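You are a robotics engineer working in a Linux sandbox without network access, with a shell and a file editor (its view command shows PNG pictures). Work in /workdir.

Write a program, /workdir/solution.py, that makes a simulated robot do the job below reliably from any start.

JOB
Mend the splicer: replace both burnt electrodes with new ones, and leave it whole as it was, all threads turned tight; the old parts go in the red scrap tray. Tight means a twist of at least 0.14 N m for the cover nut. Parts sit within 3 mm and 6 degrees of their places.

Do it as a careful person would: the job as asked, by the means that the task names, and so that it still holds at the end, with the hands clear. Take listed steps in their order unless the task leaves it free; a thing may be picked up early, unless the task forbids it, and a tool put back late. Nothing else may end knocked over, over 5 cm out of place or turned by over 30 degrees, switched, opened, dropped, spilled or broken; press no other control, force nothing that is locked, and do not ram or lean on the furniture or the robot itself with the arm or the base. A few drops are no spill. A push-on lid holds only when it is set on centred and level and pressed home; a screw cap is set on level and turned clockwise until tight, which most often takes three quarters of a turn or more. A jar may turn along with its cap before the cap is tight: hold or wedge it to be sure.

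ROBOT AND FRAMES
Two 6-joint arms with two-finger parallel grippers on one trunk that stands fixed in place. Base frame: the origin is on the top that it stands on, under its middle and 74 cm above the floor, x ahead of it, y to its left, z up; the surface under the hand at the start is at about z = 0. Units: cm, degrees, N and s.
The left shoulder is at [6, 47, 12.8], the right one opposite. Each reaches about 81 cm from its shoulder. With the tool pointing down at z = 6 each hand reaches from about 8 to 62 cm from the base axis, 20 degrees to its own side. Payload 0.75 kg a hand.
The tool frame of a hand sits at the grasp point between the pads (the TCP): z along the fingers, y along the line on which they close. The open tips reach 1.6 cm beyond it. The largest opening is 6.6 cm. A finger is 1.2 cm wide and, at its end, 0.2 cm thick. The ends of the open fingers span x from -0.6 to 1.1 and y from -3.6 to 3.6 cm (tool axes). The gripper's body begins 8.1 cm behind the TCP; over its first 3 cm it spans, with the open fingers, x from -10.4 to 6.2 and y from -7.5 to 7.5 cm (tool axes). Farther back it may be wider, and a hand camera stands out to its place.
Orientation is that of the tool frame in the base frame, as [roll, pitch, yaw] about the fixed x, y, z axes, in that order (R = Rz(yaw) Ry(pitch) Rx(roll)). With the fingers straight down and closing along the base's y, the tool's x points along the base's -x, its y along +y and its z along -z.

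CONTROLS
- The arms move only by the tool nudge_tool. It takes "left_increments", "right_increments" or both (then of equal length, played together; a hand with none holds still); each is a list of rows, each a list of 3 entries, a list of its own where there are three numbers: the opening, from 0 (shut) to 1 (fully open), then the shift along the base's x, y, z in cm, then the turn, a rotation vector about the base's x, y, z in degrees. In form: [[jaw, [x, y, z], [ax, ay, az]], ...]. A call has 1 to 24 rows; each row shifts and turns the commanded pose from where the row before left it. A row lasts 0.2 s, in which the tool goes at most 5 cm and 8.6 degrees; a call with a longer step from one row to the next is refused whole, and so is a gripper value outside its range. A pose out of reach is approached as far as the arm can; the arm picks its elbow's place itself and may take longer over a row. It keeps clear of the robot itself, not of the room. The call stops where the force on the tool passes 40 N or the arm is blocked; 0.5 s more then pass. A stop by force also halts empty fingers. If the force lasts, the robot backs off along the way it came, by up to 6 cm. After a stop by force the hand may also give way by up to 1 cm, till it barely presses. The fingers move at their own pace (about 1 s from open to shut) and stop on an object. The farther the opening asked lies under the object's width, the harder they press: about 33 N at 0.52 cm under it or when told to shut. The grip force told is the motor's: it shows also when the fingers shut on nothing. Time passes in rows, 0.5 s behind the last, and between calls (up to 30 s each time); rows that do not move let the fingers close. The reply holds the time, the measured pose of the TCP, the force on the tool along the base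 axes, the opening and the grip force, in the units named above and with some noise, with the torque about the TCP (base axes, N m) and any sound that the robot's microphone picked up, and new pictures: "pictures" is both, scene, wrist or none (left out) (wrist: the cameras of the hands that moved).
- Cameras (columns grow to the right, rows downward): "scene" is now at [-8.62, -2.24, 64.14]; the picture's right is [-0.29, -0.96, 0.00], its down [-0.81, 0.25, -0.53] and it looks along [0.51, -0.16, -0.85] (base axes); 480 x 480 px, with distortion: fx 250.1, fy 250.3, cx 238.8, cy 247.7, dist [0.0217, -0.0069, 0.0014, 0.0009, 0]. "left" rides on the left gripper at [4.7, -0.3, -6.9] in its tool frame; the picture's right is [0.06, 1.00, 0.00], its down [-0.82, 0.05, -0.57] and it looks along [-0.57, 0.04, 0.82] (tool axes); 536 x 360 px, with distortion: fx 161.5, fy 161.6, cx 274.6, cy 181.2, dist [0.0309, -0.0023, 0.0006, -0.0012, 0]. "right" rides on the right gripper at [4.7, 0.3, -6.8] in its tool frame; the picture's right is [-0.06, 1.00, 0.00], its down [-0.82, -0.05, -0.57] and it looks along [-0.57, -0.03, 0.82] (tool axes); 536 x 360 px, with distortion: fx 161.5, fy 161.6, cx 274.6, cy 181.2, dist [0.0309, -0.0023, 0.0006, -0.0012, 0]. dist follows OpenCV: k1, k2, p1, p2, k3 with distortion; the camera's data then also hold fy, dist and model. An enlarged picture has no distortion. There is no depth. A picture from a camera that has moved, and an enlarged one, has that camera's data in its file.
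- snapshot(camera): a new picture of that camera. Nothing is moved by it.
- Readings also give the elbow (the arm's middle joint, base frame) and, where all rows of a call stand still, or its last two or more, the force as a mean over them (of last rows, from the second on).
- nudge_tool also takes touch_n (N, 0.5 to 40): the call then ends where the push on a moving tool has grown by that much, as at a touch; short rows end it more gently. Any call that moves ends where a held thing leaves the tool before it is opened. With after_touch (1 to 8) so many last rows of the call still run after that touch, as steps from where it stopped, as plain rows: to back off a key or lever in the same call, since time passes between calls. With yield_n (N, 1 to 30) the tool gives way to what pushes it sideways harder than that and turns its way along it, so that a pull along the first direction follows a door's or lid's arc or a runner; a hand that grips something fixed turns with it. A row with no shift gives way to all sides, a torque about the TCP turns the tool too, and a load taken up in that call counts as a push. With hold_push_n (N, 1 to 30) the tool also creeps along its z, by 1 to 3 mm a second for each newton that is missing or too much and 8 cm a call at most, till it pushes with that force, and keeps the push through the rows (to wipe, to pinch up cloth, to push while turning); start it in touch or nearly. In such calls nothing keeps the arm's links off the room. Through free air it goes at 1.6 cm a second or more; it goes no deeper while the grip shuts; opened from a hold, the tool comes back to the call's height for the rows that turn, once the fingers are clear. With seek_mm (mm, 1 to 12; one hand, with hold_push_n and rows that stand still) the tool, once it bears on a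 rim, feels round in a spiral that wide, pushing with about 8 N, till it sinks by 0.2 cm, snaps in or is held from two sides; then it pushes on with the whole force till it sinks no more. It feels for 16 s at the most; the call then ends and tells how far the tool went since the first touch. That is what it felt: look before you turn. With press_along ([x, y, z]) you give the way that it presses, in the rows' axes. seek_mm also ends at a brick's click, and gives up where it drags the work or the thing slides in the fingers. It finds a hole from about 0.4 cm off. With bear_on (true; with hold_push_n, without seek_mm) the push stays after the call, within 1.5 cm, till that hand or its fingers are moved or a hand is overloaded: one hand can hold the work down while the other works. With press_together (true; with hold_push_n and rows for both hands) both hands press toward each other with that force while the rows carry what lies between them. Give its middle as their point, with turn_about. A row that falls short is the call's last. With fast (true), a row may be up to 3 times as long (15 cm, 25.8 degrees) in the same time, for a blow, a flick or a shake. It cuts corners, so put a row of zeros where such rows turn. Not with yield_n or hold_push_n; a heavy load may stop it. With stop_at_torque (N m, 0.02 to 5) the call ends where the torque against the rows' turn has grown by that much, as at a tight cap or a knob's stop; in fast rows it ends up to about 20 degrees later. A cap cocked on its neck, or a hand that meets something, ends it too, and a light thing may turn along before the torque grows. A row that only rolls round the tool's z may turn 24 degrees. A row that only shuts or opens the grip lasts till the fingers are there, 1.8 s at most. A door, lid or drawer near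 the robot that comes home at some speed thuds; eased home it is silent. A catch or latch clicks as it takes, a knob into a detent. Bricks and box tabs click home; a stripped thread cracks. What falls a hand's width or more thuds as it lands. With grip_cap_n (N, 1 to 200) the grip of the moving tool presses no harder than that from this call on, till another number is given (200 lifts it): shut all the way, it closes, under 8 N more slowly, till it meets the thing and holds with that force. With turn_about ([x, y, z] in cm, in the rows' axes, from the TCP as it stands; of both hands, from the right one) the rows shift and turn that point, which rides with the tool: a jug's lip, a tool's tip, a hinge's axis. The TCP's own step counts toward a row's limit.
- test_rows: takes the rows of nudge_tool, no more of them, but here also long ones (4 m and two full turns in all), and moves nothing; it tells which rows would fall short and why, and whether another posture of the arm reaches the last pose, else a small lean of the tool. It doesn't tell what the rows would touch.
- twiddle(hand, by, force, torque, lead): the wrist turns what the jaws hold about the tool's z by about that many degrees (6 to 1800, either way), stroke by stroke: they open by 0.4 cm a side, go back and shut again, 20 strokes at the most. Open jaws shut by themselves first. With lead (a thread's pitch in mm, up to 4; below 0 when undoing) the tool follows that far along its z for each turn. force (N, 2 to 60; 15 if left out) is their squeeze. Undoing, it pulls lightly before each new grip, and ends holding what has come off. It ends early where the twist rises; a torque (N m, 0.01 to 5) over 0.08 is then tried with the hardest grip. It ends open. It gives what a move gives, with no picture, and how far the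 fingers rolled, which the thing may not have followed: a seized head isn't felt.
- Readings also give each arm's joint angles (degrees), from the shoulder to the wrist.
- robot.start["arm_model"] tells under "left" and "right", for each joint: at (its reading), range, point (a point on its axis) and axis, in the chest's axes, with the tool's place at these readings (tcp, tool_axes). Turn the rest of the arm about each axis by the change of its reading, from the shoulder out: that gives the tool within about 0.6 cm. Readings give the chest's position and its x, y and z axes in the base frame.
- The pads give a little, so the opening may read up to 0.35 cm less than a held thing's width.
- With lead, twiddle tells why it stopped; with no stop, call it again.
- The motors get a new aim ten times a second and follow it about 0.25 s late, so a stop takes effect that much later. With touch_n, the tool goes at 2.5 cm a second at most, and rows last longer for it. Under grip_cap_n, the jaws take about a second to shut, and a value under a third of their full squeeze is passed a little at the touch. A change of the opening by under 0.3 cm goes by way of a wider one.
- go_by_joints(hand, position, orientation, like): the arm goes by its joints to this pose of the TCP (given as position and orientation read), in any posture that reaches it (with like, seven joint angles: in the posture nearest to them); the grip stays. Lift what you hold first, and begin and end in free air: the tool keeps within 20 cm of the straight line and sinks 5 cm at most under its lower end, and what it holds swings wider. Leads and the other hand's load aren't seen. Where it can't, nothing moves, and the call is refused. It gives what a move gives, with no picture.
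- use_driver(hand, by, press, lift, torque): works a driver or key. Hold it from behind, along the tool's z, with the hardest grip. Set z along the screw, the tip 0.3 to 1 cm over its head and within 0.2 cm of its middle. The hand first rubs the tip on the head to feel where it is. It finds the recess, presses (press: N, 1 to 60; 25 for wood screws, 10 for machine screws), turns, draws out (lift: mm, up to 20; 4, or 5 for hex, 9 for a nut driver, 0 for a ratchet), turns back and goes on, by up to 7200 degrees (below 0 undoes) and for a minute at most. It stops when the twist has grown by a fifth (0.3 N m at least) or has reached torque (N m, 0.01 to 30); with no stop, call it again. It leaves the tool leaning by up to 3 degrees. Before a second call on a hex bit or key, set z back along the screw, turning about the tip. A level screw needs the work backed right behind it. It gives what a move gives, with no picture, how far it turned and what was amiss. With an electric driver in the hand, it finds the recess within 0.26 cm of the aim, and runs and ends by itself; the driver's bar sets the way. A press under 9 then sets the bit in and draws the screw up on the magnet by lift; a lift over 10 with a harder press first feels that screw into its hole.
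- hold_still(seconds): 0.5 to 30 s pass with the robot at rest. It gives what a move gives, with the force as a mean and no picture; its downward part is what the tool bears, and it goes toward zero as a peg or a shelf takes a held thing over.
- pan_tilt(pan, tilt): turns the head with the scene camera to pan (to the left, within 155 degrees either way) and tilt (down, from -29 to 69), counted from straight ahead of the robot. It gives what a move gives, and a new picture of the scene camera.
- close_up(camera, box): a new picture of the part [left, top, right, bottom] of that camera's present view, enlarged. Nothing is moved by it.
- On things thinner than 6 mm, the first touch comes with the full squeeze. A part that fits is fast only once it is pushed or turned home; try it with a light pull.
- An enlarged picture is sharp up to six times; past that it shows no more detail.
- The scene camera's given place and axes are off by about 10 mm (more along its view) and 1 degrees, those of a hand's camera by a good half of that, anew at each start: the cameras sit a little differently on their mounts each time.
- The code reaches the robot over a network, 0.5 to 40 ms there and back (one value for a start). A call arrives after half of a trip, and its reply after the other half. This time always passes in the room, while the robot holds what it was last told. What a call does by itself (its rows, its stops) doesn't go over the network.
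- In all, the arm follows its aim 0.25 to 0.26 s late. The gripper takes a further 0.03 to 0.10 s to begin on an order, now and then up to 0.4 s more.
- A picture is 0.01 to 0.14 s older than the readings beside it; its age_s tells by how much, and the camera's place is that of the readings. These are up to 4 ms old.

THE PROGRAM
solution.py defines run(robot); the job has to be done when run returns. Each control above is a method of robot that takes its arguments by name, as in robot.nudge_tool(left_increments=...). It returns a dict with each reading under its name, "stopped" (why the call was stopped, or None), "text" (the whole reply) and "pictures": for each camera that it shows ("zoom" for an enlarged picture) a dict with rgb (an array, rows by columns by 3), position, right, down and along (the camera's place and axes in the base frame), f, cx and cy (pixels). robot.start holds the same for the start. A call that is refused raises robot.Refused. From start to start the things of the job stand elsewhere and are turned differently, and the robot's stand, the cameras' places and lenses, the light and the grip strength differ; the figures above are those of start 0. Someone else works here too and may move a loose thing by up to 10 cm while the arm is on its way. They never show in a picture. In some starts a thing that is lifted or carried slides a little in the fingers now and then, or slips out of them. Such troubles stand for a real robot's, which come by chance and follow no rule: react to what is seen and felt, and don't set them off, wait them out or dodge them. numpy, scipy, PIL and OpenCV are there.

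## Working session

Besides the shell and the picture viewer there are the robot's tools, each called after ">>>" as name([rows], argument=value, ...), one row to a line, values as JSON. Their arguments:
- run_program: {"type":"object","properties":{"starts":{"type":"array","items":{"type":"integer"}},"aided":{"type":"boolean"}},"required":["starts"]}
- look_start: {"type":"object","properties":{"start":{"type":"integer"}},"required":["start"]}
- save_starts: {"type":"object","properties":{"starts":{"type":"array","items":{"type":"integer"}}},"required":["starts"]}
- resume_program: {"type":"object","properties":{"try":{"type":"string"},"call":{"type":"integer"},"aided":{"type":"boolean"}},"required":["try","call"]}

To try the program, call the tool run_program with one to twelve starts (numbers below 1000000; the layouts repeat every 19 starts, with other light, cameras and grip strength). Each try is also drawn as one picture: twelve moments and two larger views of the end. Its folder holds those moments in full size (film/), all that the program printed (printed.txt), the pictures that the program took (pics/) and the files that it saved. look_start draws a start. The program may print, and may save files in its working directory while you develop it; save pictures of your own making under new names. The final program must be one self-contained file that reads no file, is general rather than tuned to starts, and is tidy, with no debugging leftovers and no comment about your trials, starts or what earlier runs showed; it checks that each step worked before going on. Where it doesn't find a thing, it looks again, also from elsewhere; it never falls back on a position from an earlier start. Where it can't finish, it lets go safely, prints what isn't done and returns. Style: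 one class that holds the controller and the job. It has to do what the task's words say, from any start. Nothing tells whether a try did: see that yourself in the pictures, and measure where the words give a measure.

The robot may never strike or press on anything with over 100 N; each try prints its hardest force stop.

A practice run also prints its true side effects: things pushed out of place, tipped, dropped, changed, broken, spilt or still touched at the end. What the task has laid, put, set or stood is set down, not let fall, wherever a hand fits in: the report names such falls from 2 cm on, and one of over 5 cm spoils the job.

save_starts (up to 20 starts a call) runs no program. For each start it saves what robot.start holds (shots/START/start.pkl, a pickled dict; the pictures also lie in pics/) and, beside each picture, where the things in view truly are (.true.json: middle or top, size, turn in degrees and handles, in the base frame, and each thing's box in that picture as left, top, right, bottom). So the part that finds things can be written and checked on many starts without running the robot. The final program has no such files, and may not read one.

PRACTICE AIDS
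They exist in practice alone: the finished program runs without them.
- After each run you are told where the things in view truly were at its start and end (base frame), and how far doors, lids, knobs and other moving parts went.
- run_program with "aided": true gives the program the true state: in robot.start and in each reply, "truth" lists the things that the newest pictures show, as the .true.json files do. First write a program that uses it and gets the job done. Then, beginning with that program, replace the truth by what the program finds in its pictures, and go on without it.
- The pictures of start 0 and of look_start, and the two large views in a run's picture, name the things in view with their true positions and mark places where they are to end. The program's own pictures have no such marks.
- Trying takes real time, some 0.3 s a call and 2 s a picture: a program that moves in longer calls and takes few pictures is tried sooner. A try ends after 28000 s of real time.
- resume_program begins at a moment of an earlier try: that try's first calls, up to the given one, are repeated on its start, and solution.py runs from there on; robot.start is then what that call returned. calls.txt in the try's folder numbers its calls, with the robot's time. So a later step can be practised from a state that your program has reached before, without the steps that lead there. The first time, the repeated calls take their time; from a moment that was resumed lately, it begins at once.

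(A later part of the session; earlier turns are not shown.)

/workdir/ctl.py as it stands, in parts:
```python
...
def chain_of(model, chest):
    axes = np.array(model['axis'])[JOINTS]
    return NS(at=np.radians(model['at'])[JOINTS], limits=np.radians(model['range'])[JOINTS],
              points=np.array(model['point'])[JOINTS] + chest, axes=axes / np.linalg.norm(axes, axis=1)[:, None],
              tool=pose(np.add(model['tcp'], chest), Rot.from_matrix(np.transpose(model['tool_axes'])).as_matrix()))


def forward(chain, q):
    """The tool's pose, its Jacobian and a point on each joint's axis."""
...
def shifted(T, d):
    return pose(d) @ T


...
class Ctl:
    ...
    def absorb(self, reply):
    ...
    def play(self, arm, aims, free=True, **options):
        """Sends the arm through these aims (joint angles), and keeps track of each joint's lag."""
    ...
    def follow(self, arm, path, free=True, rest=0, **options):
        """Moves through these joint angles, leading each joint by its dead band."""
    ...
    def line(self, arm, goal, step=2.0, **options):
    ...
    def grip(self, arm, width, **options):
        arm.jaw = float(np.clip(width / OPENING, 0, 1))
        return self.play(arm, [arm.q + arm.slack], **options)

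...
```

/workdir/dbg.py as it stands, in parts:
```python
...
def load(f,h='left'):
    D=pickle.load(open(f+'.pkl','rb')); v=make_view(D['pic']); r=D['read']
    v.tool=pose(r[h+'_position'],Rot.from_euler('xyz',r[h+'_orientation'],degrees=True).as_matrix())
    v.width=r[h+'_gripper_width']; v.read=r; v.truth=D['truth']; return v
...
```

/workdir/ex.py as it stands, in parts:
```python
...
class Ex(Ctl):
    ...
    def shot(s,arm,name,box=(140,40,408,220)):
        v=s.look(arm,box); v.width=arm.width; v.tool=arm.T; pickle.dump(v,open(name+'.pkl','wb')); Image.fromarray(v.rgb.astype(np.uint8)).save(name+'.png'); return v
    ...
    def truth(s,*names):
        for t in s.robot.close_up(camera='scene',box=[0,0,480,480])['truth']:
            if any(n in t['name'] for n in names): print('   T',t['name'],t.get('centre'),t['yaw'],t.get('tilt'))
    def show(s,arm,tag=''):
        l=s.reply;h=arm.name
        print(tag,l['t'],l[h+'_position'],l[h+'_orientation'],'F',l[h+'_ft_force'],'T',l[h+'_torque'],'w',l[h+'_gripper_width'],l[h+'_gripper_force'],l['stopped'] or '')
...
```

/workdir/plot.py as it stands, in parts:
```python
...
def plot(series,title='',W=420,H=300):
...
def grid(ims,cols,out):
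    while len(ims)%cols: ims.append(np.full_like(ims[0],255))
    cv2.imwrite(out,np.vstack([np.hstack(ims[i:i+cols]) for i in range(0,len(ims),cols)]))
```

```bash
cd /workdir; cat dbg.py; cat dev.py; cat mont.py; cat t4.py; ls runs; cat runs/009_start0/printed.txt | tail -60
```

```text
from models import *
import pickle
np.set_printoptions(precision=2,suppress=True,linewidth=200)
def load(f,h='left'):
    D=pickle.load(open(f+'.pkl','rb')); v=make_view(D['pic']); r=D['read']
    v.tool=pose(r[h+'_position'],Rot.from_euler('xyz',r[h+'_orientation'],degrees=True).as_matrix())
    v.width=r[h+'_gripper_width']; v.read=r; v.truth=D['truth']; return v
def draw(v,res,k=2,im=None):
    if im is None: im=cv2.resize(v.rgb.astype(np.uint8),None,fx=k,fy=k,interpolation=cv2.INTER_CUBIC)
    if res.edges is not None:
        uv=project(v,apply(res.T,res.edges.P))
        for p,g in zip(uv,res.good): cv2.circle(im,tuple(int(a*8) for a in (p+.5)*k-.5),9,(0,255,255) if g else (255,0,0),-1,16,3)
    return im
def wire(v,model,T,k=2,im=None,col=(255,0,255)):
    if im is None: im=cv2.resize(v.rgb.astype(np.uint8),None,fx=k,fy=k,interpolation=cv2.INTER_CUBIC)
    for s in model:
        uv=(project(v,apply(T,s.points))+.5)*k-.5
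        for i,j,_,_ in s.edges: cv2.line(im,tuple(int(a*8) for a in uv[i]),tuple(int(a*8) for a in uv[j]),col,1,16,3)
    return im
def six(T): return np.r_[T[:3,3],Rot.from_matrix(T[:3,:3]).as_rotvec(degrees=True)]
def shape_fit(items,d,names,damp=0.02):
    "items: (view, builder(d), result); adjusts the named sizes together with all poses"
    from scipy.optimize import least_squares
    def pts(b,dd,e):
        m=b(dd); return np.array([m[k].points[i]+(m[k].points[j]-m[k].points[i])*a for (k,i,j),a in zip(e.own,e.along)])
    pre=[]
    for v,b,r in items:
        P0=pts(b,d,r.edges); pre.append((P0,np.array([(pts(b,{**d,n:d[n]+.01},r.edges)-P0)/.01 for n in names])))
    def res(x):
        out=[x[:len(names)]*damp*10]
        for k,((v,b,r),(P0,G)) in enumerate(zip(items,pre)):
            dl=x[len(names)+6*k:][:6]
            T=moved(r.T,np.zeros(3),dl); P=P0+np.tensordot(x[:len(names)],G,1)
            e=((project(v,apply(T,P))-r.found)*r.edges.normal).sum(1)
            out.append((e*np.sqrt(r.edges.weight))[r.use]); out.append(dl*getattr(r,'hold',0.01))
        return np.concatenate(out)
    s=least_squares(res,np.zeros(len(names)+6*len(items)),loss='soft_l1',f_scale=0.5)
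    for k,(v,b,r) in enumerate(items): r.T=moved(r.T,np.zeros(3),s.x[len(names)+6*k:][:6])
    return {**d,**{n:round(float(d[n]+x),3) for n,x in zip(names,s.x)}},np.median(np.abs(s.fun))
import numpy as np, pickle
from PIL import Image
from scipy.spatial.transform import Rotation as Rot
np.set_printoptions(precision=2,suppress=True,linewidth=200)
def down(yaw):
    "tool rotation, fingers down, yaw 0 = closing along base y"
    return Rot.from_euler('z',yaw,degrees=True).as_matrix()@np.diag([-1.,1,-1])
class Dev:
    def __init__(s,robot):
        s.r=robot; s.last=robot.start; s.n=0; s.log=[]
        s.jaw={h:min(1,s.last[h+'_gripper_width']/6.6) for h in('left','right')}
    def pose(s,h):
        return np.array(s.last[h+'_position'],float),Rot.from_euler('xyz',s.last[h+'_orientation'],degrees=True).as_matrix()
    def call(s,name,**k):
        r=getattr(s.r,name)(**k)
        if 'left_position' in r: s.last=r
        s.log.append((name,k,{a:b for a,b in r.items() if a!='pictures'}))
        return r
    def rows(s,h,rows,**k):
        rows=[[float(j),[float(x) for x in p],[float(x) for x in w]] for j,p,w in rows]
        return s.call('nudge_tool',**{h+'_increments':rows},**k)
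    def rel(s,h,d,w=(0,0,0),step=2.5,rest=0,**k):
        d=np.array(d,float);w=np.array(w,float)
        n=int(max(1,np.ceil(np.linalg.norm(d)/step),np.ceil(np.linalg.norm(w)/8)))
        rows=[[s.jaw[h],d/n,w/n]]*n+[[s.jaw[h],[0,0,0],[0,0,0]]]*rest
        while rows:
            r=s.rows(h,rows[:24],**k); rows=rows[24:]
            if r['stopped']: print('STOP',r['stopped']);break
        return r
    def to(s,h,p,R=None,it=1,**k):
        for i in range(it):
            p0,R0=s.pose(h)
            w=Rot.from_matrix(R@R0.T).as_rotvec(degrees=True) if R is not None else (0,0,0)
            r=s.rel(h,np.array(p)-p0,w,**k)
        return r
    def grip(s,h,j,**k):
        s.jaw[h]=j
        return s.rows(h,[[j,[0,0,0],[0,0,0]]],**k)
    def show(s,h,tag=''):
        l=s.last
        print(tag,l['t'],l[h+'_position'],l[h+'_orientation'],'F',l[h+'_ft_force'],'T',l[h+'_torque'],'w',l[h+'_gripper_width'],l[h+'_gripper_force'],'q',l[h+'_joint angles'],l['stopped'] or '')
    def keep(s,name,pic,r):
        Image.fromarray(pic['rgb']).save(name+'.png')
        pickle.dump(dict(pic=pic,read={a:b for a,b in s.last.items() if a!='pictures'},truth=r.get('truth')),open(name+'.pkl','wb'))
        return pic
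    def snap(s,cam,name):
        r=s.r.snapshot(camera=cam); return s.keep(name,r['pictures'][cam],r)
    def zoom(s,cam,box,name):
        r=s.r.close_up(camera=cam,box=[float(b) for b in box]); s.tr=r.get('truth'); return s.keep(name,r['pictures']['zoom'],r)
    def save(s): pickle.dump(s.log,open('log.pkl','wb'))
def proj(p,P):
    d=np.array(P)-p['position']; z=d@p['along']
    return p['cx']+p['f']*(d@p['right'])/z, p['cy']+p['f']*(d@p['down'])/z
from kin import *
def kin_of(h,start=0):
    return Kin(pickle.load(open('/workdir/shots/%d/start.pkl'%start,'rb'))['arm_model'][h])
import sys
from PIL import Image
def mont(files,out,cols=3,size=None):
    ims=[Image.open(f).convert('RGB') if isinstance(f,str) else Image.fromarray(f) for f in files]
    if size: ims=[i.resize((size,int(size*i.height/i.width)),Image.LANCZOS) for i in ims]
    w=max(i.width for i in ims);h=max(i.height for i in ims)
    rows=(len(ims)+cols-1)//cols
    M=Image.new('RGB',(w*cols,h*rows))
    for k,i in enumerate(ims): M.paste(i,((k%cols)*w,(k//cols)*h))
    M.save(out)
if __name__=='__main__':
    mont(sys.argv[3:],sys.argv[1],int(sys.argv[2]))
from dbg import *
from scipy.optimize import least_squares
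import glob
def contour(v):
    g=cv2.GaussianBlur(v.rgb[...,1],(0,0),.5);k=4
    G=cv2.resize(g,None,fx=k,fy=k,interpolation=cv2.INTER_CUBIC)
    hi=cv2.dilate(G,np.ones((33,33)));lo=cv2.erode(G,np.ones((33,33)))
    m=((G<(hi+lo)/2)&(hi-lo>60)|(G<60)).astype(np.uint8)
    cs,_=cv2.findContours(m,cv2.RETR_LIST,cv2.CHAIN_APPROX_NONE)
    P=np.vstack([(c[::6,0]+.5)/k-.5 for c in cs if len(c)>600])
    return P[((P>3)&(P<v.size-4)).all(1)]
names='tw ti to fn ff fi fo k'.split();x0=[.5,.05,.2,1.05,-.9,.25,1.8,1]
def poly(x,w,s):
    tw,ti,to,fn,ff,fi,fo,k=x;g=w/2
    a=np.array([tw,s*(g+to),1.6]);b=np.array([tw,s*(g+ti),1.6]);c=np.array([-tw,s*(g+ti),1.6])
    return np.array([[fn,s*(g+fo),-1.4],a,b,c,[ff,s*(g+fi),-1.4]])
data=[]
for hi,(h,pat,ws) in enumerate((('left','fl',[6.6,4.402,2.198,.792,2.198,4.402]),('right','fr',[6.6,4.402,2.198,.792]))):
    for f,w in zip(sorted(glob.glob('runs/008_start0/%s[0-9]*.pkl'%pat)),ws):
        v=load(f[:-4],h); v.w=w; v.P=contour(v); v.hi=hi; data.append(v)
NOM=[None,None]
for hi,sg in((0,1),(1,-1)):
    NOM[hi]=pose([4.7,-.3*sg,-6.8],Rot.from_matrix(np.array([[.06*sg,.998,0],[-.817,.049*sg,-.575],[-.574,.035*sg,.818]]).T).as_matrix())
def dist(v,x,dl,dw=0):
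    T=moved(inv(NOM[v.hi]),np.array([0,0,1.6]),dl);best=np.full(len(v.P),1e9)
    for s in(-1,1):
        uv=project(v,apply(T,poly(x,v.w+dw,s)))
        for a,b in zip(uv[:-1],uv[1:]):
            t=(b-a)/np.linalg.norm(b-a);u=(v.P-a)@t;d=(v.P-a)@np.array([-t[1],t[0]])
            d=np.where((u>1)&(u<np.linalg.norm(b-a)-1),d,1e9);best=np.where(np.abs(d)<np.abs(best),d,best)
    return best
def res(x,c):
    return np.concatenate([np.clip(dist(v,x[:8],x[8+6*v.hi:][:6]),-c,c) for v in data]+[x[11:14]*300,x[17:20]*300])
x=np.r_[x0,.42,-.33,.38,0,0,0,0,0.,0,0,0,0]
# coarse for right
best=min(((np.abs(np.clip(dist(data[8],x[:8],np.array([a,b,c,0,0,0])),-8,8)).mean(),a,b,c) for a in np.arange(-.8,.8,.1) for b in np.arange(-.8,.8,.1) for c in np.arange(-.8,.8,.2)));x[14:17]=best[1:]
for c in(15,6,3,1.5):
    s=least_squares(res,x,args=(c,),loss='soft_l1',diff_step=None,x_scale=np.r_[[.1]*11,[.01]*3,[.1]*3,[.01]*3]);x=s.x
    print(dict(zip(names,x[:8].round(3).tolist())),x[8:11],np.degrees(x[11:14]),x[14:17],np.degrees(x[17:20]))
for v in data:
    e=dist(v,x[:8],x[8+6*v.hi:][:6]);ok=np.abs(e)<1.5
    dw=min(np.arange(-.1,.1,.005),key=lambda dw:np.clip(np.abs(dist(v,x[:8],x[8+6*v.hi:][:6],dw)),0,1.5).mean())
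    print(v.hi,v.w,ok.mean().round(2),e[ok].std().round(2),round(dw,3))
001_start0
003_start0
004_start0
005_start0
006_start0
007_start0
008_start0
009_start0
   settle 3 [-0.08 -0.07  0.48 -0.34  0.27 -0.07] [-0.03  0.7   0.17 -0.09 -0.29  0.12]
       step [ 0.   -0.58  0.    0.25  0.   -0.1 ] got [-0.03 -0.84 -0.14  0.3  -0.18 -0.06]
   settle 4 [-0.03  0.08 -0.27  0.85  0.3  -0.07] [ 0.01 -0.84  0.31  0.15 -0.11 -0.19]
       step [0.   0.35 0.   0.   0.24 0.  ] got [ 0.04  0.66 -0.01  0.09  0.61  0.02]
   settle 5 [ 0.1  -0.12  0.26 -0.34 -0.13 -0.08] [-0.03  0.83  0.33  0.06  0.05 -0.21]
       step [ 0.   -0.3   0.   -0.16 -0.36  0.  ] got [-0.04 -0.14 -0.32 -0.27 -0.14 -0.32]
   settle 6 [-0.09  0.03 -0.02  0.15  0.28  0.23] [ 0.01 -1.11  0.58 -0.12 -0.42  0.11]
       step [0.   0.   0.   0.2  0.   0.21] got [-0.01 -0.16 -0.19  0.23 -0.09  0.27]
   settle 7 [-0.04  0.16 -0.25  0.65  0.19 -0.07] [ 0.02 -0.95  0.58  0.16 -0.33  0.12]
       step [0.   0.31 0.   0.   0.45 0.  ] got [ 0.01  0.58  0.11  0.16  0.7  -0.12]
   settle 8 [ 0.1  -0.12  0.27 -0.63 -0.34  0.02] [0.01 0.84 0.47 0.   0.1  0.24]
       step [ 0.   -0.33  0.   -0.17 -0.37  0.  ] got [ 0.02 -0.62 -0.01 -0.35 -0.79  0.37]
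   settle 9 [-0.09  0.14 -0.24  0.65  0.39 -0.27] [-0.01 -0.83  0.48 -0.1  -0.03 -0.13]
       step [ 0.    0.    0.39  0.13  0.   -0.29] got [ 0.01 -0.03  0.12  0.19 -0.06 -0.51]
   settle 10 [-0.    0.13 -0.2   0.65  0.19  0.23] [-0.02 -0.8   0.58  0.15  0.02 -0.06]
a1 q 0.85 [ 19.31   2.48  10.13   1.6   -0.65 -88.82] tool in S [-0.2   0.07  3.37  0.06  0.   -0.08]
 51.8 [19.18, 2.33, 13.55] [178.7, -0.7, 91.4] F [1.2, -0.9, 4.1] T [0.21, -0.04, 0.01] w 2.6 0.1 
a2 q 0.83 [ 19.25   2.43  10.16   1.45  -0.65 -88.89] tool in S [-0.23  0.    1.8  -0.05  0.21  0.28]
 53.4 [19.2, 2.32, 13.52] [178.6, -0.6, 91.4] F [1.2, -1.5, 6.5] T [0.25, 0.19, 0.05] w 1.28 33.2 
a3 q 0.84 [ 19.26   2.43  10.17   1.2   -0.64 -88.85] tool in S [-0.22  0.01  1.76  0.22  0.26  0.24]
 55.7 [19.23, 2.29, 15.22] [178.6, -0.3, 91.4] F [0.8, -0.7, -5.6] T [-0.19, -0.07, 0.02] w 1.28 33.2 
a4 q 0.74 [ 19.32   2.47  10.14   1.9   -0.12 -88.76] tool in S [-0.2   0.02  3.48  0.1  -0.82  0.17]
 61.1 [29.56, 25.62, 2.57] [179.6, -1.2, 90.2] F [1.3, -1.1, 2.7] T [0.07, 0.15, 0.05] w 1.28 33.2 
 62.8 [29.57, 25.59, 1.68] [179.6, -1.1, 90.2] F [-2.4, 2.3, -0.7] T [-0.07, -0.29, -0.08] w 1.28 33.1 stopped in row 6 (left hand): the force on the tool changed by as much as was asked; the commanded pose now lies on the row's line, as far along as the tool got
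   T mirror bridge [29.4, 26.5, 0.5] -90.0 1
b0 q 0.83 [ 19.3    2.5   10.12   1.85   0.19 -88.58] tool in S [ 1.45  2.69  5.55  0.33  1.01 -0.05]
   settle 0 [-0.11  0.11 -0.36  0.08  0.33 -0.07] [-0.14 -1.01  0.35  0.28 -0.2  -0.25]
       step [ 0.    0.    0.69  0.2  -0.33  0.  ] got [-0.08 -0.28  0.89  0.03 -0.72 -0.16]
   settle 1 [-0.14  0.01 -0.13  0.18  0.33  0.03] [-0.06 -0.74  0.27  0.24 -0.05 -0.09]
       step [0.   0.   0.17 0.35 0.   0.  ] got [ 0.04 -0.01  0.13  0.26  0.07  0.34]
   settle 2 [ 0.01 -0.02 -0.07  0.08  0.03 -0.27] [-0.09 -0.73  0.37  0.2  -0.12 -0.38]
b1 q 0.82 [ 19.25   2.46  10.12   1.87   0.31 -88.73] tool in S [ 1.43  2.75  4.07  0.08 -0.17  0.43]
 75.3 [21.95, 0.75, 13.84] [179.1, -1.4, 91.7] F [-0.3, -1.2, 4.5] T [0.23, 0.01, 0.03] w 3.38 0.0 
b2 q 0.80 [ 19.22   2.41  10.15   1.91   0.33 -88.78] tool in S [ 1.33  2.75  2.08 -0.14 -0.02  0.48]
t: 138.5
left_position: [21.88, 0.76, 13.98]
left_orientation: [-179.6, 2.0, -99.9]
left_ft_force: [-3.2, 5.6, -2.1]
left_mean force: [-2.43, 6.21, -2.27]
left_torque: [-0.15, -0.17, 0.03]
left_gripper_width: 5.24
left_gripper_force: 0.1
left_joint angles: [71.6, 28.5, 0.0, 66.2, -1.3, 86.9, 151.7]
left_elbow: [12.2, 28.49, 36.31]
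right_position: [27.21, -38.59, 32.94]
right_orientation: [179.9, -0.3, -179.8]
right_ft_force: [0.2, -0.4, -0.2]
right_mean force: [0.1, -0.06, -0.1]
right_torque: [0.02, 0.03, -0.04]
right_gripper_width: 6.6
right_gripper_force: 0.0
right_joint angles: [21.4, -21.4, 0.0, 91.9, 0.2, 109.8, 21.3]
right_elbow: [1.0, -48.99, 42.9]
chest position: [0.0, 0.01, 12.8]
chest axes: [[1.0, 0.0, 0.0], [0.0, 1.0, 0.0], [0.0, 0.0, 1.0]]
head pan, tilt: [-16.9, 57.8]
fingers rolled: -326.0
strokes: 6
   T cover nut [16.1, 0.4, 12.6] -89.0 0
   T cover nut [21.5, 0.4, 12.7] -124.0 0
```

```bash
cd /workdir; sed -i '/print(.   settle/d; /print(.       step/d' ctl.py; cat > solution.py <<'E'
import sys; sys.path.insert(0,'/workdir')
from ex import *
def run(robot):
    c=Ex(robot);a=c.arms['left']
    for k in range(4):
        r=c.absorb(robot.twiddle(hand='left',by=-360,lead=-1.0,force=30));print({k:v for k,v in r.items() if k not in('pictures','text','truth') and not k.startswith(('right','chest','head'))})
        c.shot(a,'c%d'%k);c.truth('nut')
        if a.width<3: break
E
```

```text
(no output)
```

>>> resume_program(try="009_start0", call=64, aided=true)

```text
start 0: the program ran to its end; ended at 230 s after 6 calls; force stops 0; side effects: none; picture: runs/010_start0/film.png
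truly, at the start (base frame, cm): splicer body middle [18.7, 2.2, 6.3], turned -89.0 degrees; new electrode middle [11.6, -15.7, 0.6], turned -150.0 degrees; new electrode middle [24.8, -9.0, 0.6], turned -50.0 degrees; wind hood middle [18.8, 2.2, 12.9], turned -89.0 degrees; red scrap tray top [19.5, -27.0, 0.4], turned -90.0 degrees; leaflet middle [39.8, -12.6, 13.3], turned -91.0 degrees; red scrap tray middle [19.5, -27.0, 1.3], turned -90.0 degrees; electrode holder middle [6.0, -23.5, 0.5], turned -90.0 degrees
truly, at the end (base frame, cm): splicer body middle [18.8, 2.3, 6.3], turned -89.0 degrees; new electrode middle [11.6, -15.7, 0.6], turned -150.0 degrees; electrode cover middle [16.2, 2.2, 10.9], turned -89.0 degrees; new electrode middle [24.8, -9.0, 0.6], turned -50.0 degrees; electrode cover middle [21.5, 2.4, 10.9], turned -88.0 degrees; mirror bridge middle [29.4, 26.5, 0.5], turned -90.0 degrees; cover nut middle [16.2, 0.4, 12.6], turned -89.0 degrees; cover nut middle [21.6, 0.5, 12.7], turned 44.0 degrees; wind hood middle [18.4, 24.4, 2.9], turned -90.0 degrees; burnt electrode middle [17.0, 2.2, 10.6], turned -89.0 degrees; burnt electrode middle [20.7, 2.3, 10.6], turned 91.0 degrees; red scrap tray top [19.5, -27.0, 0.4], turned -90.0 degrees; leaflet middle [39.8, -12.6, 13.3], turned -91.0 degrees; red scrap tray middle [19.5, -27.0, 1.3], turned -90.0 degrees; electrode holder middle [6.0, -23.5, 0.5], turned -90.0 degrees
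{'stopped': 'the force on the tool changed by as much as was asked; the commanded pose is now the measured one', 't': 226.8, 'left_position': [21.93, 0.6, 16.43], 'left_orientation': [179.1, 1.9, -124.4], 'left_ft_force': [2.1, -7.2, 0.7], 'left_torque': [0.09, 0.01, -0.02], 'left_gripper_width': 6.6, 'left_gripper_force': 0.0, 'left_joint angles': [71.4, 28.9, 0.0, 60.7, -0.9, 92.2, 127.0], 'left_elbow': [12.31, 28.29, 36.21], 'fingers rolled': -188.0, 'strokes': 5}
   T cover nut [16.2, 0.4, 12.6] -89.0 0
   T cover nut [21.6, 0.5, 12.7] 44.0 0
{'stopped': 'the jaws are shut, and hold nothing', 't': 229.8, 'left_position': [22.06, 0.61, 16.14], 'left_orientation': [179.2, 1.8, -124.4], 'left_ft_force': [5.0, -11.2, 1.9], 'left_mean force': [4.23, -12.45, 1.31], 'left_torque': [0.06, 0.1, 0.01], 'left_gripper_width': 0.0, 'left_gripper_force': 24.4, 'left_joint angles': [71.3, 28.8, 0.0, 61.4, -1.0, 91.5, 126.9], 'left_elbow': [12.31, 28.38, 36.21], 'fingers rolled': 0.0, 'strokes': 0}
   T cover nut [16.2, 0.4, 12.6] -89.0 0
   T cover nut [21.6, 0.5, 12.7] 44.0 0
```

```bash
cd /workdir; ls runs/010_start0 runs/010_start0/*/ | head -50; cat runs/010_start0/calls.txt | tail -12; cat runs/010_start0/printed.txt; python3 mont.py /tmp/m.png 2 runs/009_start0/b2.png runs/009_start0/b3.png runs/010_start0/c0.png runs/010_start0/c1.png
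```

```text
runs/010_start0:
c0.pkl
c0.png
c1.pkl
c1.png
calls.txt
film
film.png
pics
printed.txt
solution.py

runs/010_start0/film/:
00_33s.png
01_39s.png
02_45s.png
03_52s.png
04_57s.png
05_63s.png
06_63s.png
07_68s.png
08_74s.png
09_138s.png
10_227s.png
11_230s.png

runs/010_start0/pics/:
083_zoom.json
083_zoom.png
084_zoom.json
084_zoom.png
086_zoom.json
086_zoom.png
087_zoom.json
087_zoom.png
59 72.2 s nudge_tool
60 73.6 s nudge_tool
61 73.6 s close_up
62 75.3 s nudge_tool
63 75.3 s close_up
64 138.5 s twiddle
65 226.8 s twiddle
66 226.8 s close_up
67 226.9 s close_up
68 229.8 s twiddle
69 229.9 s close_up
70 230.0 s close_up
{'stopped': 'the force on the tool changed by as much as was asked; the commanded pose is now the measured one', 't': 226.8, 'left_position': [21.93, 0.6, 16.43], 'left_orientation': [179.1, 1.9, -124.4], 'left_ft_force': [2.1, -7.2, 0.7], 'left_torque': [0.09, 0.01, -0.02], 'left_gripper_width': 6.6, 'left_gripper_force': 0.0, 'left_joint angles': [71.4, 28.9, 0.0, 60.7, -0.9, 92.2, 127.0], 'left_elbow': [12.31, 28.29, 36.21], 'fingers rolled': -188.0, 'strokes': 5}
   T cover nut [16.2, 0.4, 12.6] -89.0 0
   T cover nut [21.6, 0.5, 12.7] 44.0 0
{'stopped': 'the jaws are shut, and hold nothing', 't': 229.8, 'left_position': [22.06, 0.61, 16.14], 'left_orientation': [179.2, 1.8, -124.4], 'left_ft_force': [5.0, -11.2, 1.9], 'left_mean force': [4.23, -12.45, 1.31], 'left_torque': [0.06, 0.1, 0.01], 'left_gripper_width': 0.0, 'left_gripper_force': 24.4, 'left_joint angles': [71.3, 28.8, 0.0, 61.4, -1.0, 91.5, 126.9], 'left_elbow': [12.31, 28.38, 36.21], 'fingers rolled': 0.0, 'strokes': 0}
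   T cover nut [16.2, 0.4, 12.6] -89.0 0
   T cover nut [21.6, 0.5, 12.7] 44.0 0
```

View /tmp/m.png

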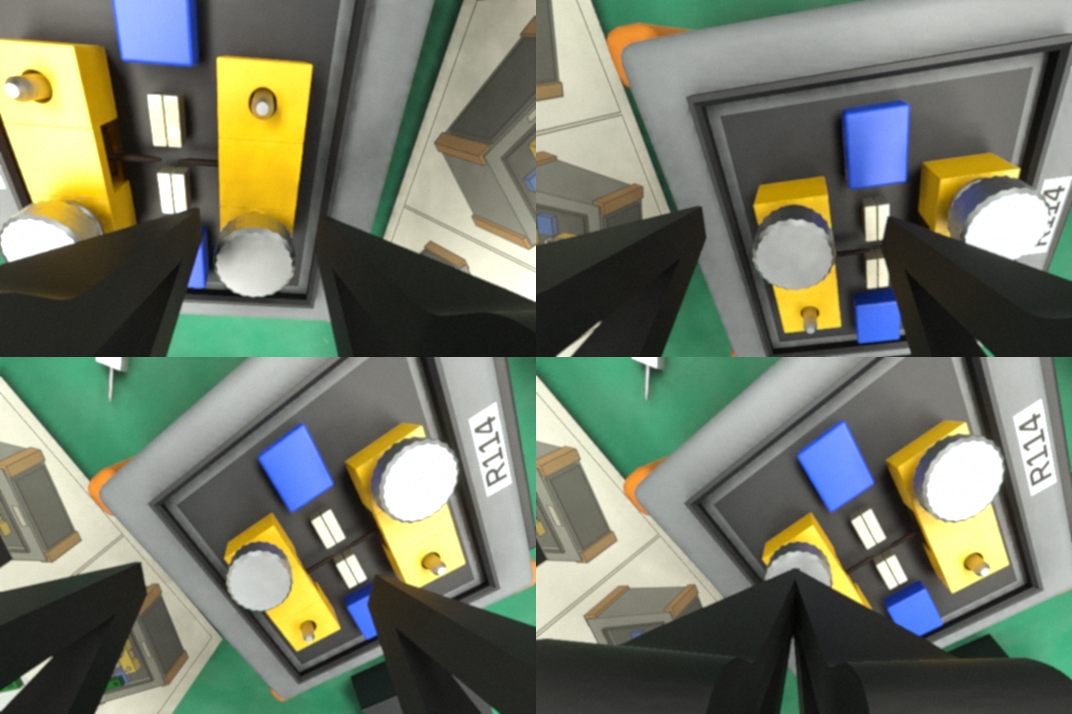

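View /workdir/runs/010_start0/film.png

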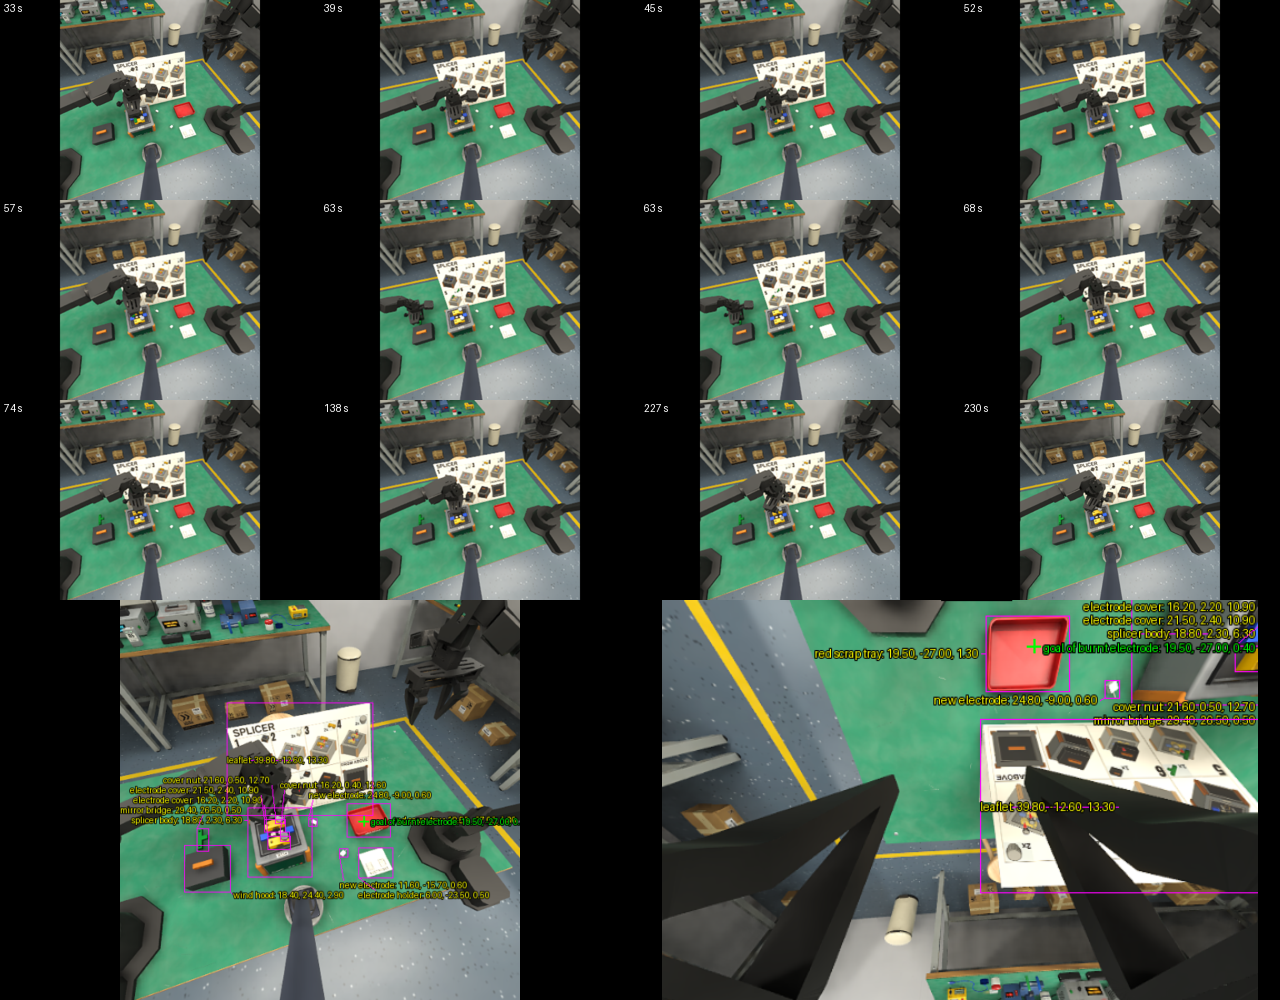

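```bash
cd /workdir; python3 - <<'E'
import pickle,numpy as np
s=pickle.load(open('shots/0/start.pkl','rb'))
for h in('left','right'):
    m=s['arm_model'][h]; print(h); 
    for k in m: print('  ',k,m[k])
E
cat > solution.py <<'E'
import sys,time; sys.path.insert(0,'/workdir')
from ex import *
def rollto(c,a,deg,**o):
    q=a.q.copy();n=int(abs(deg-np.degrees(q[5]))/7.5)+1
    path=[np.r_[q[:5],q[5]+(np.radians(deg)-q[5])*(k+1)/n] for k in range(n)]
    return c.follow(a,path,**o)
def run(robot):
    c=Ex(robot);a=c.arms['left']
    t0=time.time()
    c.show(a);print(np.degrees(a.q))
    for k in range(4):
        rollto(c,a,-150);c.show(a,'back')
        c.grip(a,0);c.show(a,'grip')
        for d in(-50,50,150):
            rollto(c,a,d);c.show(a,'turn')
        print(np.degrees(a.q))
        c.truth('nut')
        z=a.T[2,3]
        c.line(a,shifted(a.T,[0,0,.4]),step=.2);c.show(a,'pull')
        c.shot(a,'d%d'%k)
        c.truth('nut')
        if a.T[2,3]-z>.3: break
        c.play(a,[a.q]); c.show(a,'relax')
        c.grip(a,3.2);c.show(a,'open')
        print('real',time.time()-t0)
E
```

```text
left
   at [52.74, 22.85, 0.0, 51.06, 0.08, 107.1, 52.45]
   range [[-175.0, 175.0], [-104.0, 70.0], [0.0, 0.0], [2.0, 178.0], [-175.0, 175.0], [-105.0, 126.0], [-175.0, 175.0]]
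   point [[6.0, 47.0, -4.8], [6.0, 47.0, 0.0], [6.0, 47.0, 0.0], [16.38, 33.36, 25.34], [28.01, 18.07, 30.88], [33.83, 10.42, 33.66], [33.7, 10.56, 23.18]]
   axis [[0.0, 0.0, -1.0], [0.7959, 0.6055, 0.0], [0.0, 0.0, 0.0], [0.7959, 0.6055, 0.0], [-0.5817, 0.7647, -0.2773], [0.7961, 0.6052, -0.0014], [0.0117, -0.0131, 0.9998]]
   slides [False, False, False, False, False, False, False]
   tcp [33.6, 10.68, 13.68]
   tool_axes [[-0.9999, 0.0046, 0.0109], [0.0047, 0.9999, 0.0131], [-0.0109, 0.0131, -0.9999]]
right
   at [49.71, 3.1, 0.0, 78.86, 0.06, 98.69, 49.42]
   range [[-175.0, 175.0], [-104.0, 70.0], [0.0, 0.0], [2.0, 178.0], [-175.0, 175.0], [-105.0, 126.0], [-175.0, 175.0]]
   point [[6.0, -47.0, -4.8], [6.0, -47.0, 0.0], [6.0, -47.0, 0.0], [10.89, -41.23, 29.64], [23.7, -26.12, 32.44], [30.1, -18.57, 33.83], [30.02, -18.65, 23.36]]
   axis [[0.0, 0.0, 1.0], [-0.7628, 0.6466, 0.0], [0.0, 0.0, 0.0], [-0.7628, 0.6466, 0.0], [0.6403, 0.7553, 0.1399], [-0.7629, 0.6465, 0.001], [-0.0081, -0.008, -0.9999]]
   slides [False, False, False, False, False, False, False]
   tcp [29.95, -18.73, 13.86]
   tool_axes [[-1.0, -0.0045, 0.0073], [-0.0045, 1.0, -0.0079], [-0.0073, -0.008, -0.9999]]
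```

>>> resume_program(try="009_start0", call=63, aided=true)

```text
start 0: the program ran to its end; ended at 111 s after 21 calls; force stops 0; side effects: none; picture: runs/011_start0/film.png
truly, at the start (base frame, cm): splicer body middle [18.7, 2.2, 6.3], turned -89.0 degrees; new electrode middle [11.6, -15.7, 0.6], turned -150.0 degrees; new electrode middle [24.8, -9.0, 0.6], turned -50.0 degrees; wind hood middle [18.8, 2.2, 12.9], turned -89.0 degrees; red scrap tray top [19.5, -27.0, 0.4], turned -90.0 degrees; leaflet middle [39.8, -12.6, 13.3], turned -91.0 degrees; red scrap tray middle [19.5, -27.0, 1.3], turned -90.0 degrees; electrode holder middle [6.0, -23.5, 0.5], turned -90.0 degrees
truly, at the end (base frame, cm): splicer body middle [25.3, 2.5, 6.3], turned -161.0 degrees; new electrode middle [11.6, -15.7, 0.6], turned -150.0 degrees; electrode cover middle [24.5, 4.9, 10.9], turned -161.0 degrees; new electrode middle [24.8, -9.0, 0.6], turned -50.0 degrees; electrode cover middle [26.3, -0.3, 10.9], turned -161.0 degrees; mirror bridge middle [29.4, 26.5, 0.5], turned -90.0 degrees; cover nut middle [22.8, 4.3, 12.6], turned -160.0 degrees; cover nut middle [24.6, -0.8, 12.7], turned 144.0 degrees; wind hood middle [18.4, 24.4, 2.9], turned -90.0 degrees; burnt electrode middle [24.7, 4.2, 10.6], turned -161.0 degrees; burnt electrode middle [26.0, 0.6, 10.6], turned 19.0 degrees; red scrap tray top [19.5, -27.0, 0.4], turned -90.0 degrees; leaflet middle [43.0, -14.2, 13.3], turned -99.0 degrees; red scrap tray middle [19.5, -27.0, 1.3], turned -90.0 degrees; electrode holder middle [6.0, -23.5, 0.5], turned -90.0 degrees
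 75.3 [21.95, 0.75, 13.81] [179.1, -1.4, 91.7] F [-0.1, -1.4, 4.2] T [0.27, -0.02, 0.01] w 3.38 0.1 
[ 71.49  28.22  66.84  -1.28  86.07 -16.77]
back 79.5 [21.85, 0.84, 13.44] [-177.8, 1.7, -41.5] F [-4.0, 11.2, -2.1] T [-0.04, 0.01, -0.02] w 3.38 0.0 
grip 80.6 [21.75, 0.74, 13.45] [-178.1, 1.7, -42.0] F [-2.3, 5.9, -0.5] T [-0.22, -0.11, 0.03] w 2.04 33.2 
turn 84.0 [21.8, 0.52, 13.46] [-179.3, -2.2, 57.8] F [1.1, -2.0, -0.2] T [-0.18, 0.2, -0.06] w 2.04 33.2 
turn 87.4 [22.03, 0.58, 13.5] [177.9, -0.6, 158.5] F [3.4, -5.0, 3.7] T [-0.4, 0.03, -0.04] w 2.04 33.1 
turn 90.9 [21.93, 0.79, 13.5] [179.6, 2.3, -101.5] F [1.1, -3.9, 9.2] T [0.17, 0.13, -0.02] w 2.04 33.2 
[ 71.32  29.03  66.1   -0.79  87.02 149.83]
   T cover nut [16.1, 0.4, 12.6] -89.0 0
   T cover nut [21.5, 0.4, 12.7] -150.0 0
pull 92.1 [21.93, 0.79, 13.5] [179.7, 2.4, -101.3] F [-3.4, 9.8, -10.6] T [-0.28, -0.01, -0.03] w 2.04 32.5 
   T cover nut [16.1, 0.4, 12.6] -89.0 0
   T cover nut [21.5, 0.4, 12.7] -150.0 0
relax 93.0 [21.93, 0.79, 13.5] [179.6, 2.5, -101.1] F [-1.5, 5.1, 5.4] T [-0.17, -0.32, -0.05] w 2.04 33.0 
open 94.3 [21.93, 0.79, 13.5] [179.6, 2.5, -101.1] F [-1.4, 1.5, -0.6] T [-0.09, -0.14, 0.01] w 3.24 0.1 
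real 46.61779499053955
back 101.2 [24.25, 1.68, 13.23] [-179.6, -3.3, 74.2] F [3.7, -6.5, 2.7] T [0.12, 0.14, 0.01] w 3.24 0.1 stopped in row 5 (left hand): the arm was blocked (hand on something outside); the commanded pose is now the measured one
grip 102.3 [24.37, 1.76, 13.24] [-179.8, -3.4, 74.3] F [2.5, -4.9, 1.6] T [0.21, 0.04, -0.02] w 0.0 23.3 
turn 103.2 [24.34, 1.79, 13.24] [-178.7, -3.0, 61.4] F [-1.8, 3.8, -2.1] T [-0.01, -0.08, 0.01] w 0.0 23.4 
turn 106.6 [24.26, 1.79, 13.55] [175.2, -0.2, 161.1] F [-0.6, 1.8, 0.9] T [0.14, 0.06, 0.0] w 0.0 23.7 
turn 109.9 [23.65, 1.7, 13.47] [179.9, 6.3, -100.2] F [-6.7, 11.7, -3.2] T [-0.13, -0.13, -0.08] w 0.0 23.9 
[ 69.98  31.1   62.9   -3.06  91.46 149.81]
   T cover nut [22.8, 4.3, 12.6] -160.0 0
   T cover nut [24.6, -0.8, 12.7] 144.0 0
pull 111.0 [24.21, 1.67, 14.1] [180.0, 6.0, -99.3] F [-3.9, 12.7, -2.8] T [-0.26, -0.04, 0.01] w 0.0 23.9 
   T cover nut [22.8, 4.3, 12.6] -160.0 0
   T cover nut [24.6, -0.8, 12.7] 144.0 0
```

View /workdir/runs/011_start0/film.png

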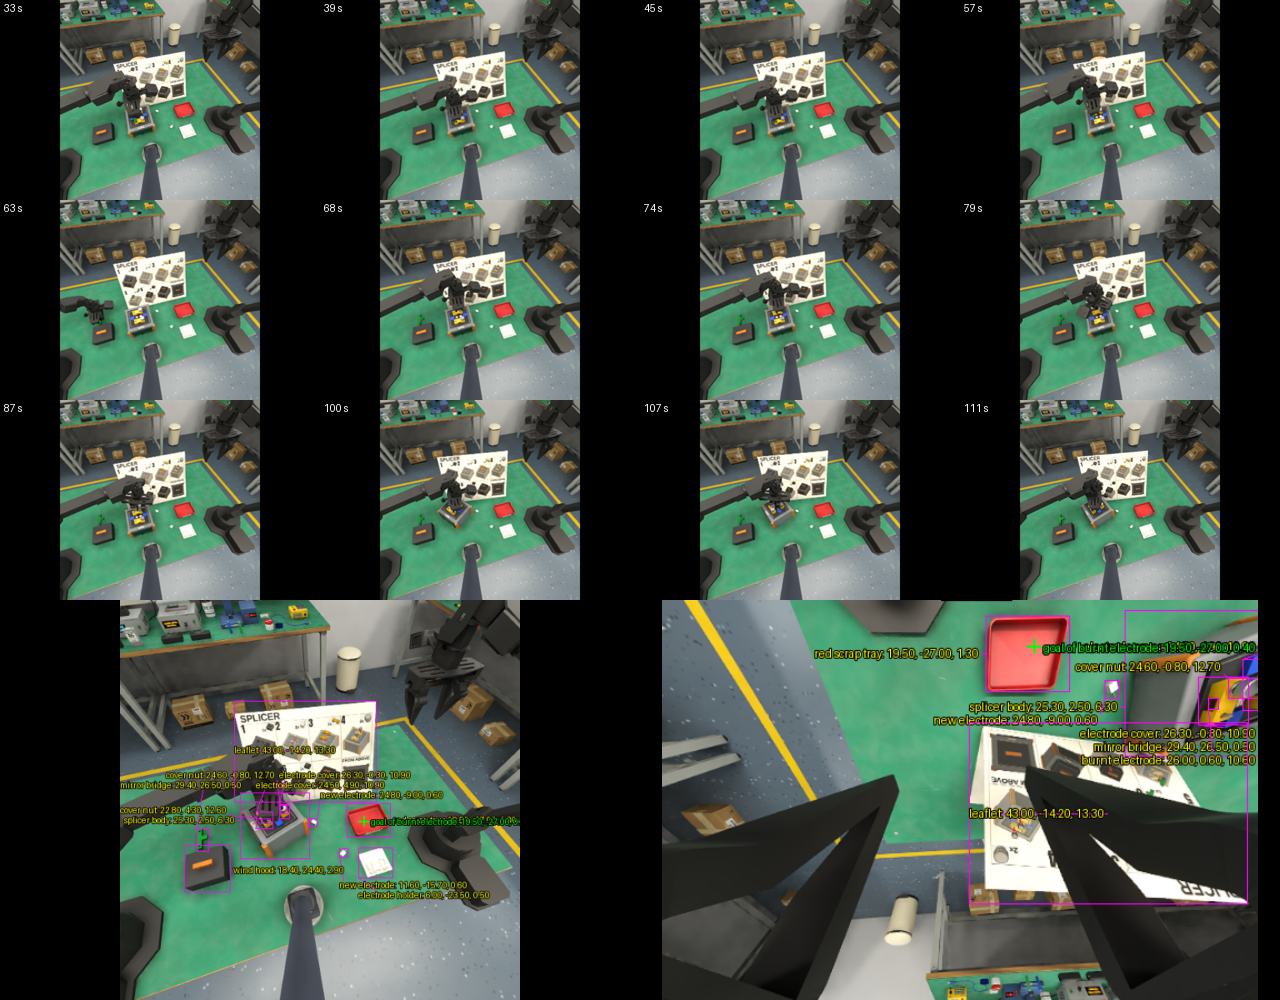

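```bash
cd /workdir; ls runs/*/log.pkl; for r in 006 007; do echo == $r; cat runs/${r}_start0/solution.py; done; cat plot.py
```

```text
runs/004_start0/log.pkl
runs/005_start0/log.pkl
runs/006_start0/log.pkl
runs/007_start0/log.pkl
runs/008_start0/log.pkl
== 006
import sys; sys.path.insert(0,'/workdir')
from dev import *
import time
def run(robot):
    d=Dev(robot); h='left'; K=kin_of(h)
    print([k for k in robot.start])
    pc=np.array([18.8,2.2,20.]);Rc=down(-90)
    r=d.call('go_by_joints',hand=h,position=list(pc),orientation=list(Rot.from_matrix(Rc).as_euler('xyz',degrees=True)))
    d.show(h,'gbj')
    q0=K.ik(pc,Rc,np.radians(np.array(r[h+'_joint angles'])[IDX]))
    out=[]
    def go(q,n=1,rest=0):
        nonlocal pc,Rc
        p,R,_,_=K.fk(q)
        w=Rot.from_matrix(R@Rc.T).as_rotvec(degrees=True)
        r=d.rows(h,[[1,(p-pc)/n,w/n]]*n+[[1,[0,0,0],[0,0,0]]]*rest); pc,Rc=p,R
        pm,Rm=d.pose(h); qm=K.ik(pm,Rm,q)
        out.append((np.degrees(q-q0),np.degrees(qm-q0),r[h+'_ft_force'],r[h+'_torque'],r['t']))
    t0=time.time()
    seq=list(np.arange(0,2.01,.1))+list(np.arange(2,-2.01,-.1))+list(np.arange(-2,2.01,.1))+list(np.arange(2,-2.01,-.5))+list(np.arange(-2,2.01,.5))+[0,0,0,-2,0,0,2,0,0]
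    for a in seq: go(q0+np.radians(a)*np.array([1,1,-1,1,1,1]))
    print('real',time.time()-t0,len(seq))
    pickle.dump((q0,out),open('hyst.pkl','wb'))
    d.save()
== 007
import sys; sys.path.insert(0,'/workdir')
from dev import *
def run(robot):
    d=Dev(robot); h='left'
    d.to(h,[18.8,2.2,17],down(-90),it=2); d.show(h)
    d.zoom(h,[140,10,408,190],'v0')
    d.zoom(h,[205,60,340,150],'v0z')
    d.to(h,[18.8,2.2,17],down(-135),it=2); d.show(h)
    d.zoom(h,[140,10,408,190],'v1')
    d.to(h,[18.8,2.2,17],down(-180),it=2); d.show(h)
    d.zoom(h,[140,10,408,190],'v2')
    d.to(h,[18.8,2.2,17],down(-45),it=2); d.show(h)
    d.zoom(h,[140,10,408,190],'v3')
    d.to(h,[18.8,2.2,17],down(0),it=2); d.show(h)
    d.zoom(h,[140,10,408,190],'v4')
    d.to(h,[18.8,2.2,21],down(-90),it=2); d.show(h)
    d.zoom(h,[140,10,408,190],'v5')
    d.to(h,[30,28,12],down(-90),it=1); d.show(h)
    for j in (1,0.5,0.25,0):
        d.grip(h,j); d.show(h)
        d.snap(h,'f%d'%(j*100))
        d.zoom(h,[190,115,350,222],'fz%d'%(j*100))
    d.save()
import cv2,numpy as np
COL=[(200,0,0),(0,0,220),(0,150,0),(0,140,200),(150,0,150),(90,90,90)]
def plot(series,title='',W=420,H=300):
    im=np.full((H,W,3),255,np.uint8)
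    X=np.concatenate([s[0] for s in series]);Y=np.concatenate([s[1] for s in series])
    x0,x1,y0,y1=X.min(),X.max()+1e-9,Y.min(),Y.max()+1e-9
    f=lambda x,y:(int(45+(x-x0)/(x1-x0)*(W-55)),int(H-20-(y-y0)/(y1-y0)*(H-40)))
    for t in np.linspace(0,1,5):
        y=y0+t*(y1-y0);cv2.line(im,f(x0,y),f(x1,y),(225,225,225));cv2.putText(im,'%.2f'%y,(0,f(x0,y)[1]),0,.38,(0,0,0))
        x=x0+t*(x1-x0);cv2.line(im,f(x,y0),f(x,y1),(225,225,225));cv2.putText(im,'%.2f'%x,(f(x,y0)[0]-20,H-5),0,.38,(0,0,0))
    for k,(x,y) in enumerate(series):
        P=np.array([f(a,b) for a,b in zip(x,y)]);cv2.polylines(im,[P],False,COL[k%6],1,16)
        for p in P:cv2.circle(im,tuple(int(a) for a in p),1,COL[k%6],-1)
    cv2.putText(im,title,(50,12),0,.45,(0,0,0));return im
def grid(ims,cols,out):
    while len(ims)%cols: ims.append(np.full_like(ims[0],255))
    cv2.imwrite(out,np.vstack([np.hstack(ims[i:i+cols]) for i in range(0,len(ims),cols)]))
```

```bash
cd /workdir; cat > t6.py <<'E'
from ctl import *
import pickle
from plot import *
np.set_printoptions(precision=3,suppress=True,linewidth=200)
s=pickle.load(open('shots/0/start.pkl','rb'))
ch=chain_of(s['arm_model']['left'],s['chest position'])
q0,out=pickle.load(open('runs/006_start0/hyst.pkl','rb'))
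print(np.degrees(q0))
C=np.array([o[0] for o in out]);M=np.array([o[1] for o in out])
tau=[]
for o in out:
    J=forward(ch,q0+np.radians(o[1]))[1]
    tau.append(J.T@np.r_[np.array(o[2])/100,o[3]])
tau=np.array(tau);sl=C-M
ims=[]
for j in range(6):
    A=np.c_[sl[:,j],np.ones(len(sl))];x=np.linalg.lstsq(A,tau[:,j],rcond=None)[0]
    print(j,x,(A@x-tau[:,j]).std(),'-> deg',(A@x-tau[:,j]).std()/abs(x[0]))
    ims.append(plot([(sl[:,j],tau[:,j])],'tau vs slack %d'%j))
for j in range(6): ims.append(plot([(C[:,j],M[:,j])],'meas vs cmd %d'%j))
grid(ims,3,'/tmp/m.png')
E
python3 t6.py
```

```text
[ 74.049  21.736  65.381  -0.014  92.936 -15.999]
0 [-0.604  0.018] 0.22848054094726222 -> deg 0.37820219062441884
1 [0.434 0.781] 0.5772377990586951 -> deg 1.3310524353524629
2 [-5.017 -2.314] 1.7165796294814797 -> deg 0.3421537618269189
3 [-0.482  0.016] 0.11472874766700861 -> deg 0.23790503917727157
4 [ 3.867 -0.164] 1.6999071225350422 -> deg 0.4396062880551204
5 [-0.008 -0.001] 0.022064702437260508 -> deg 2.610289871120972
```

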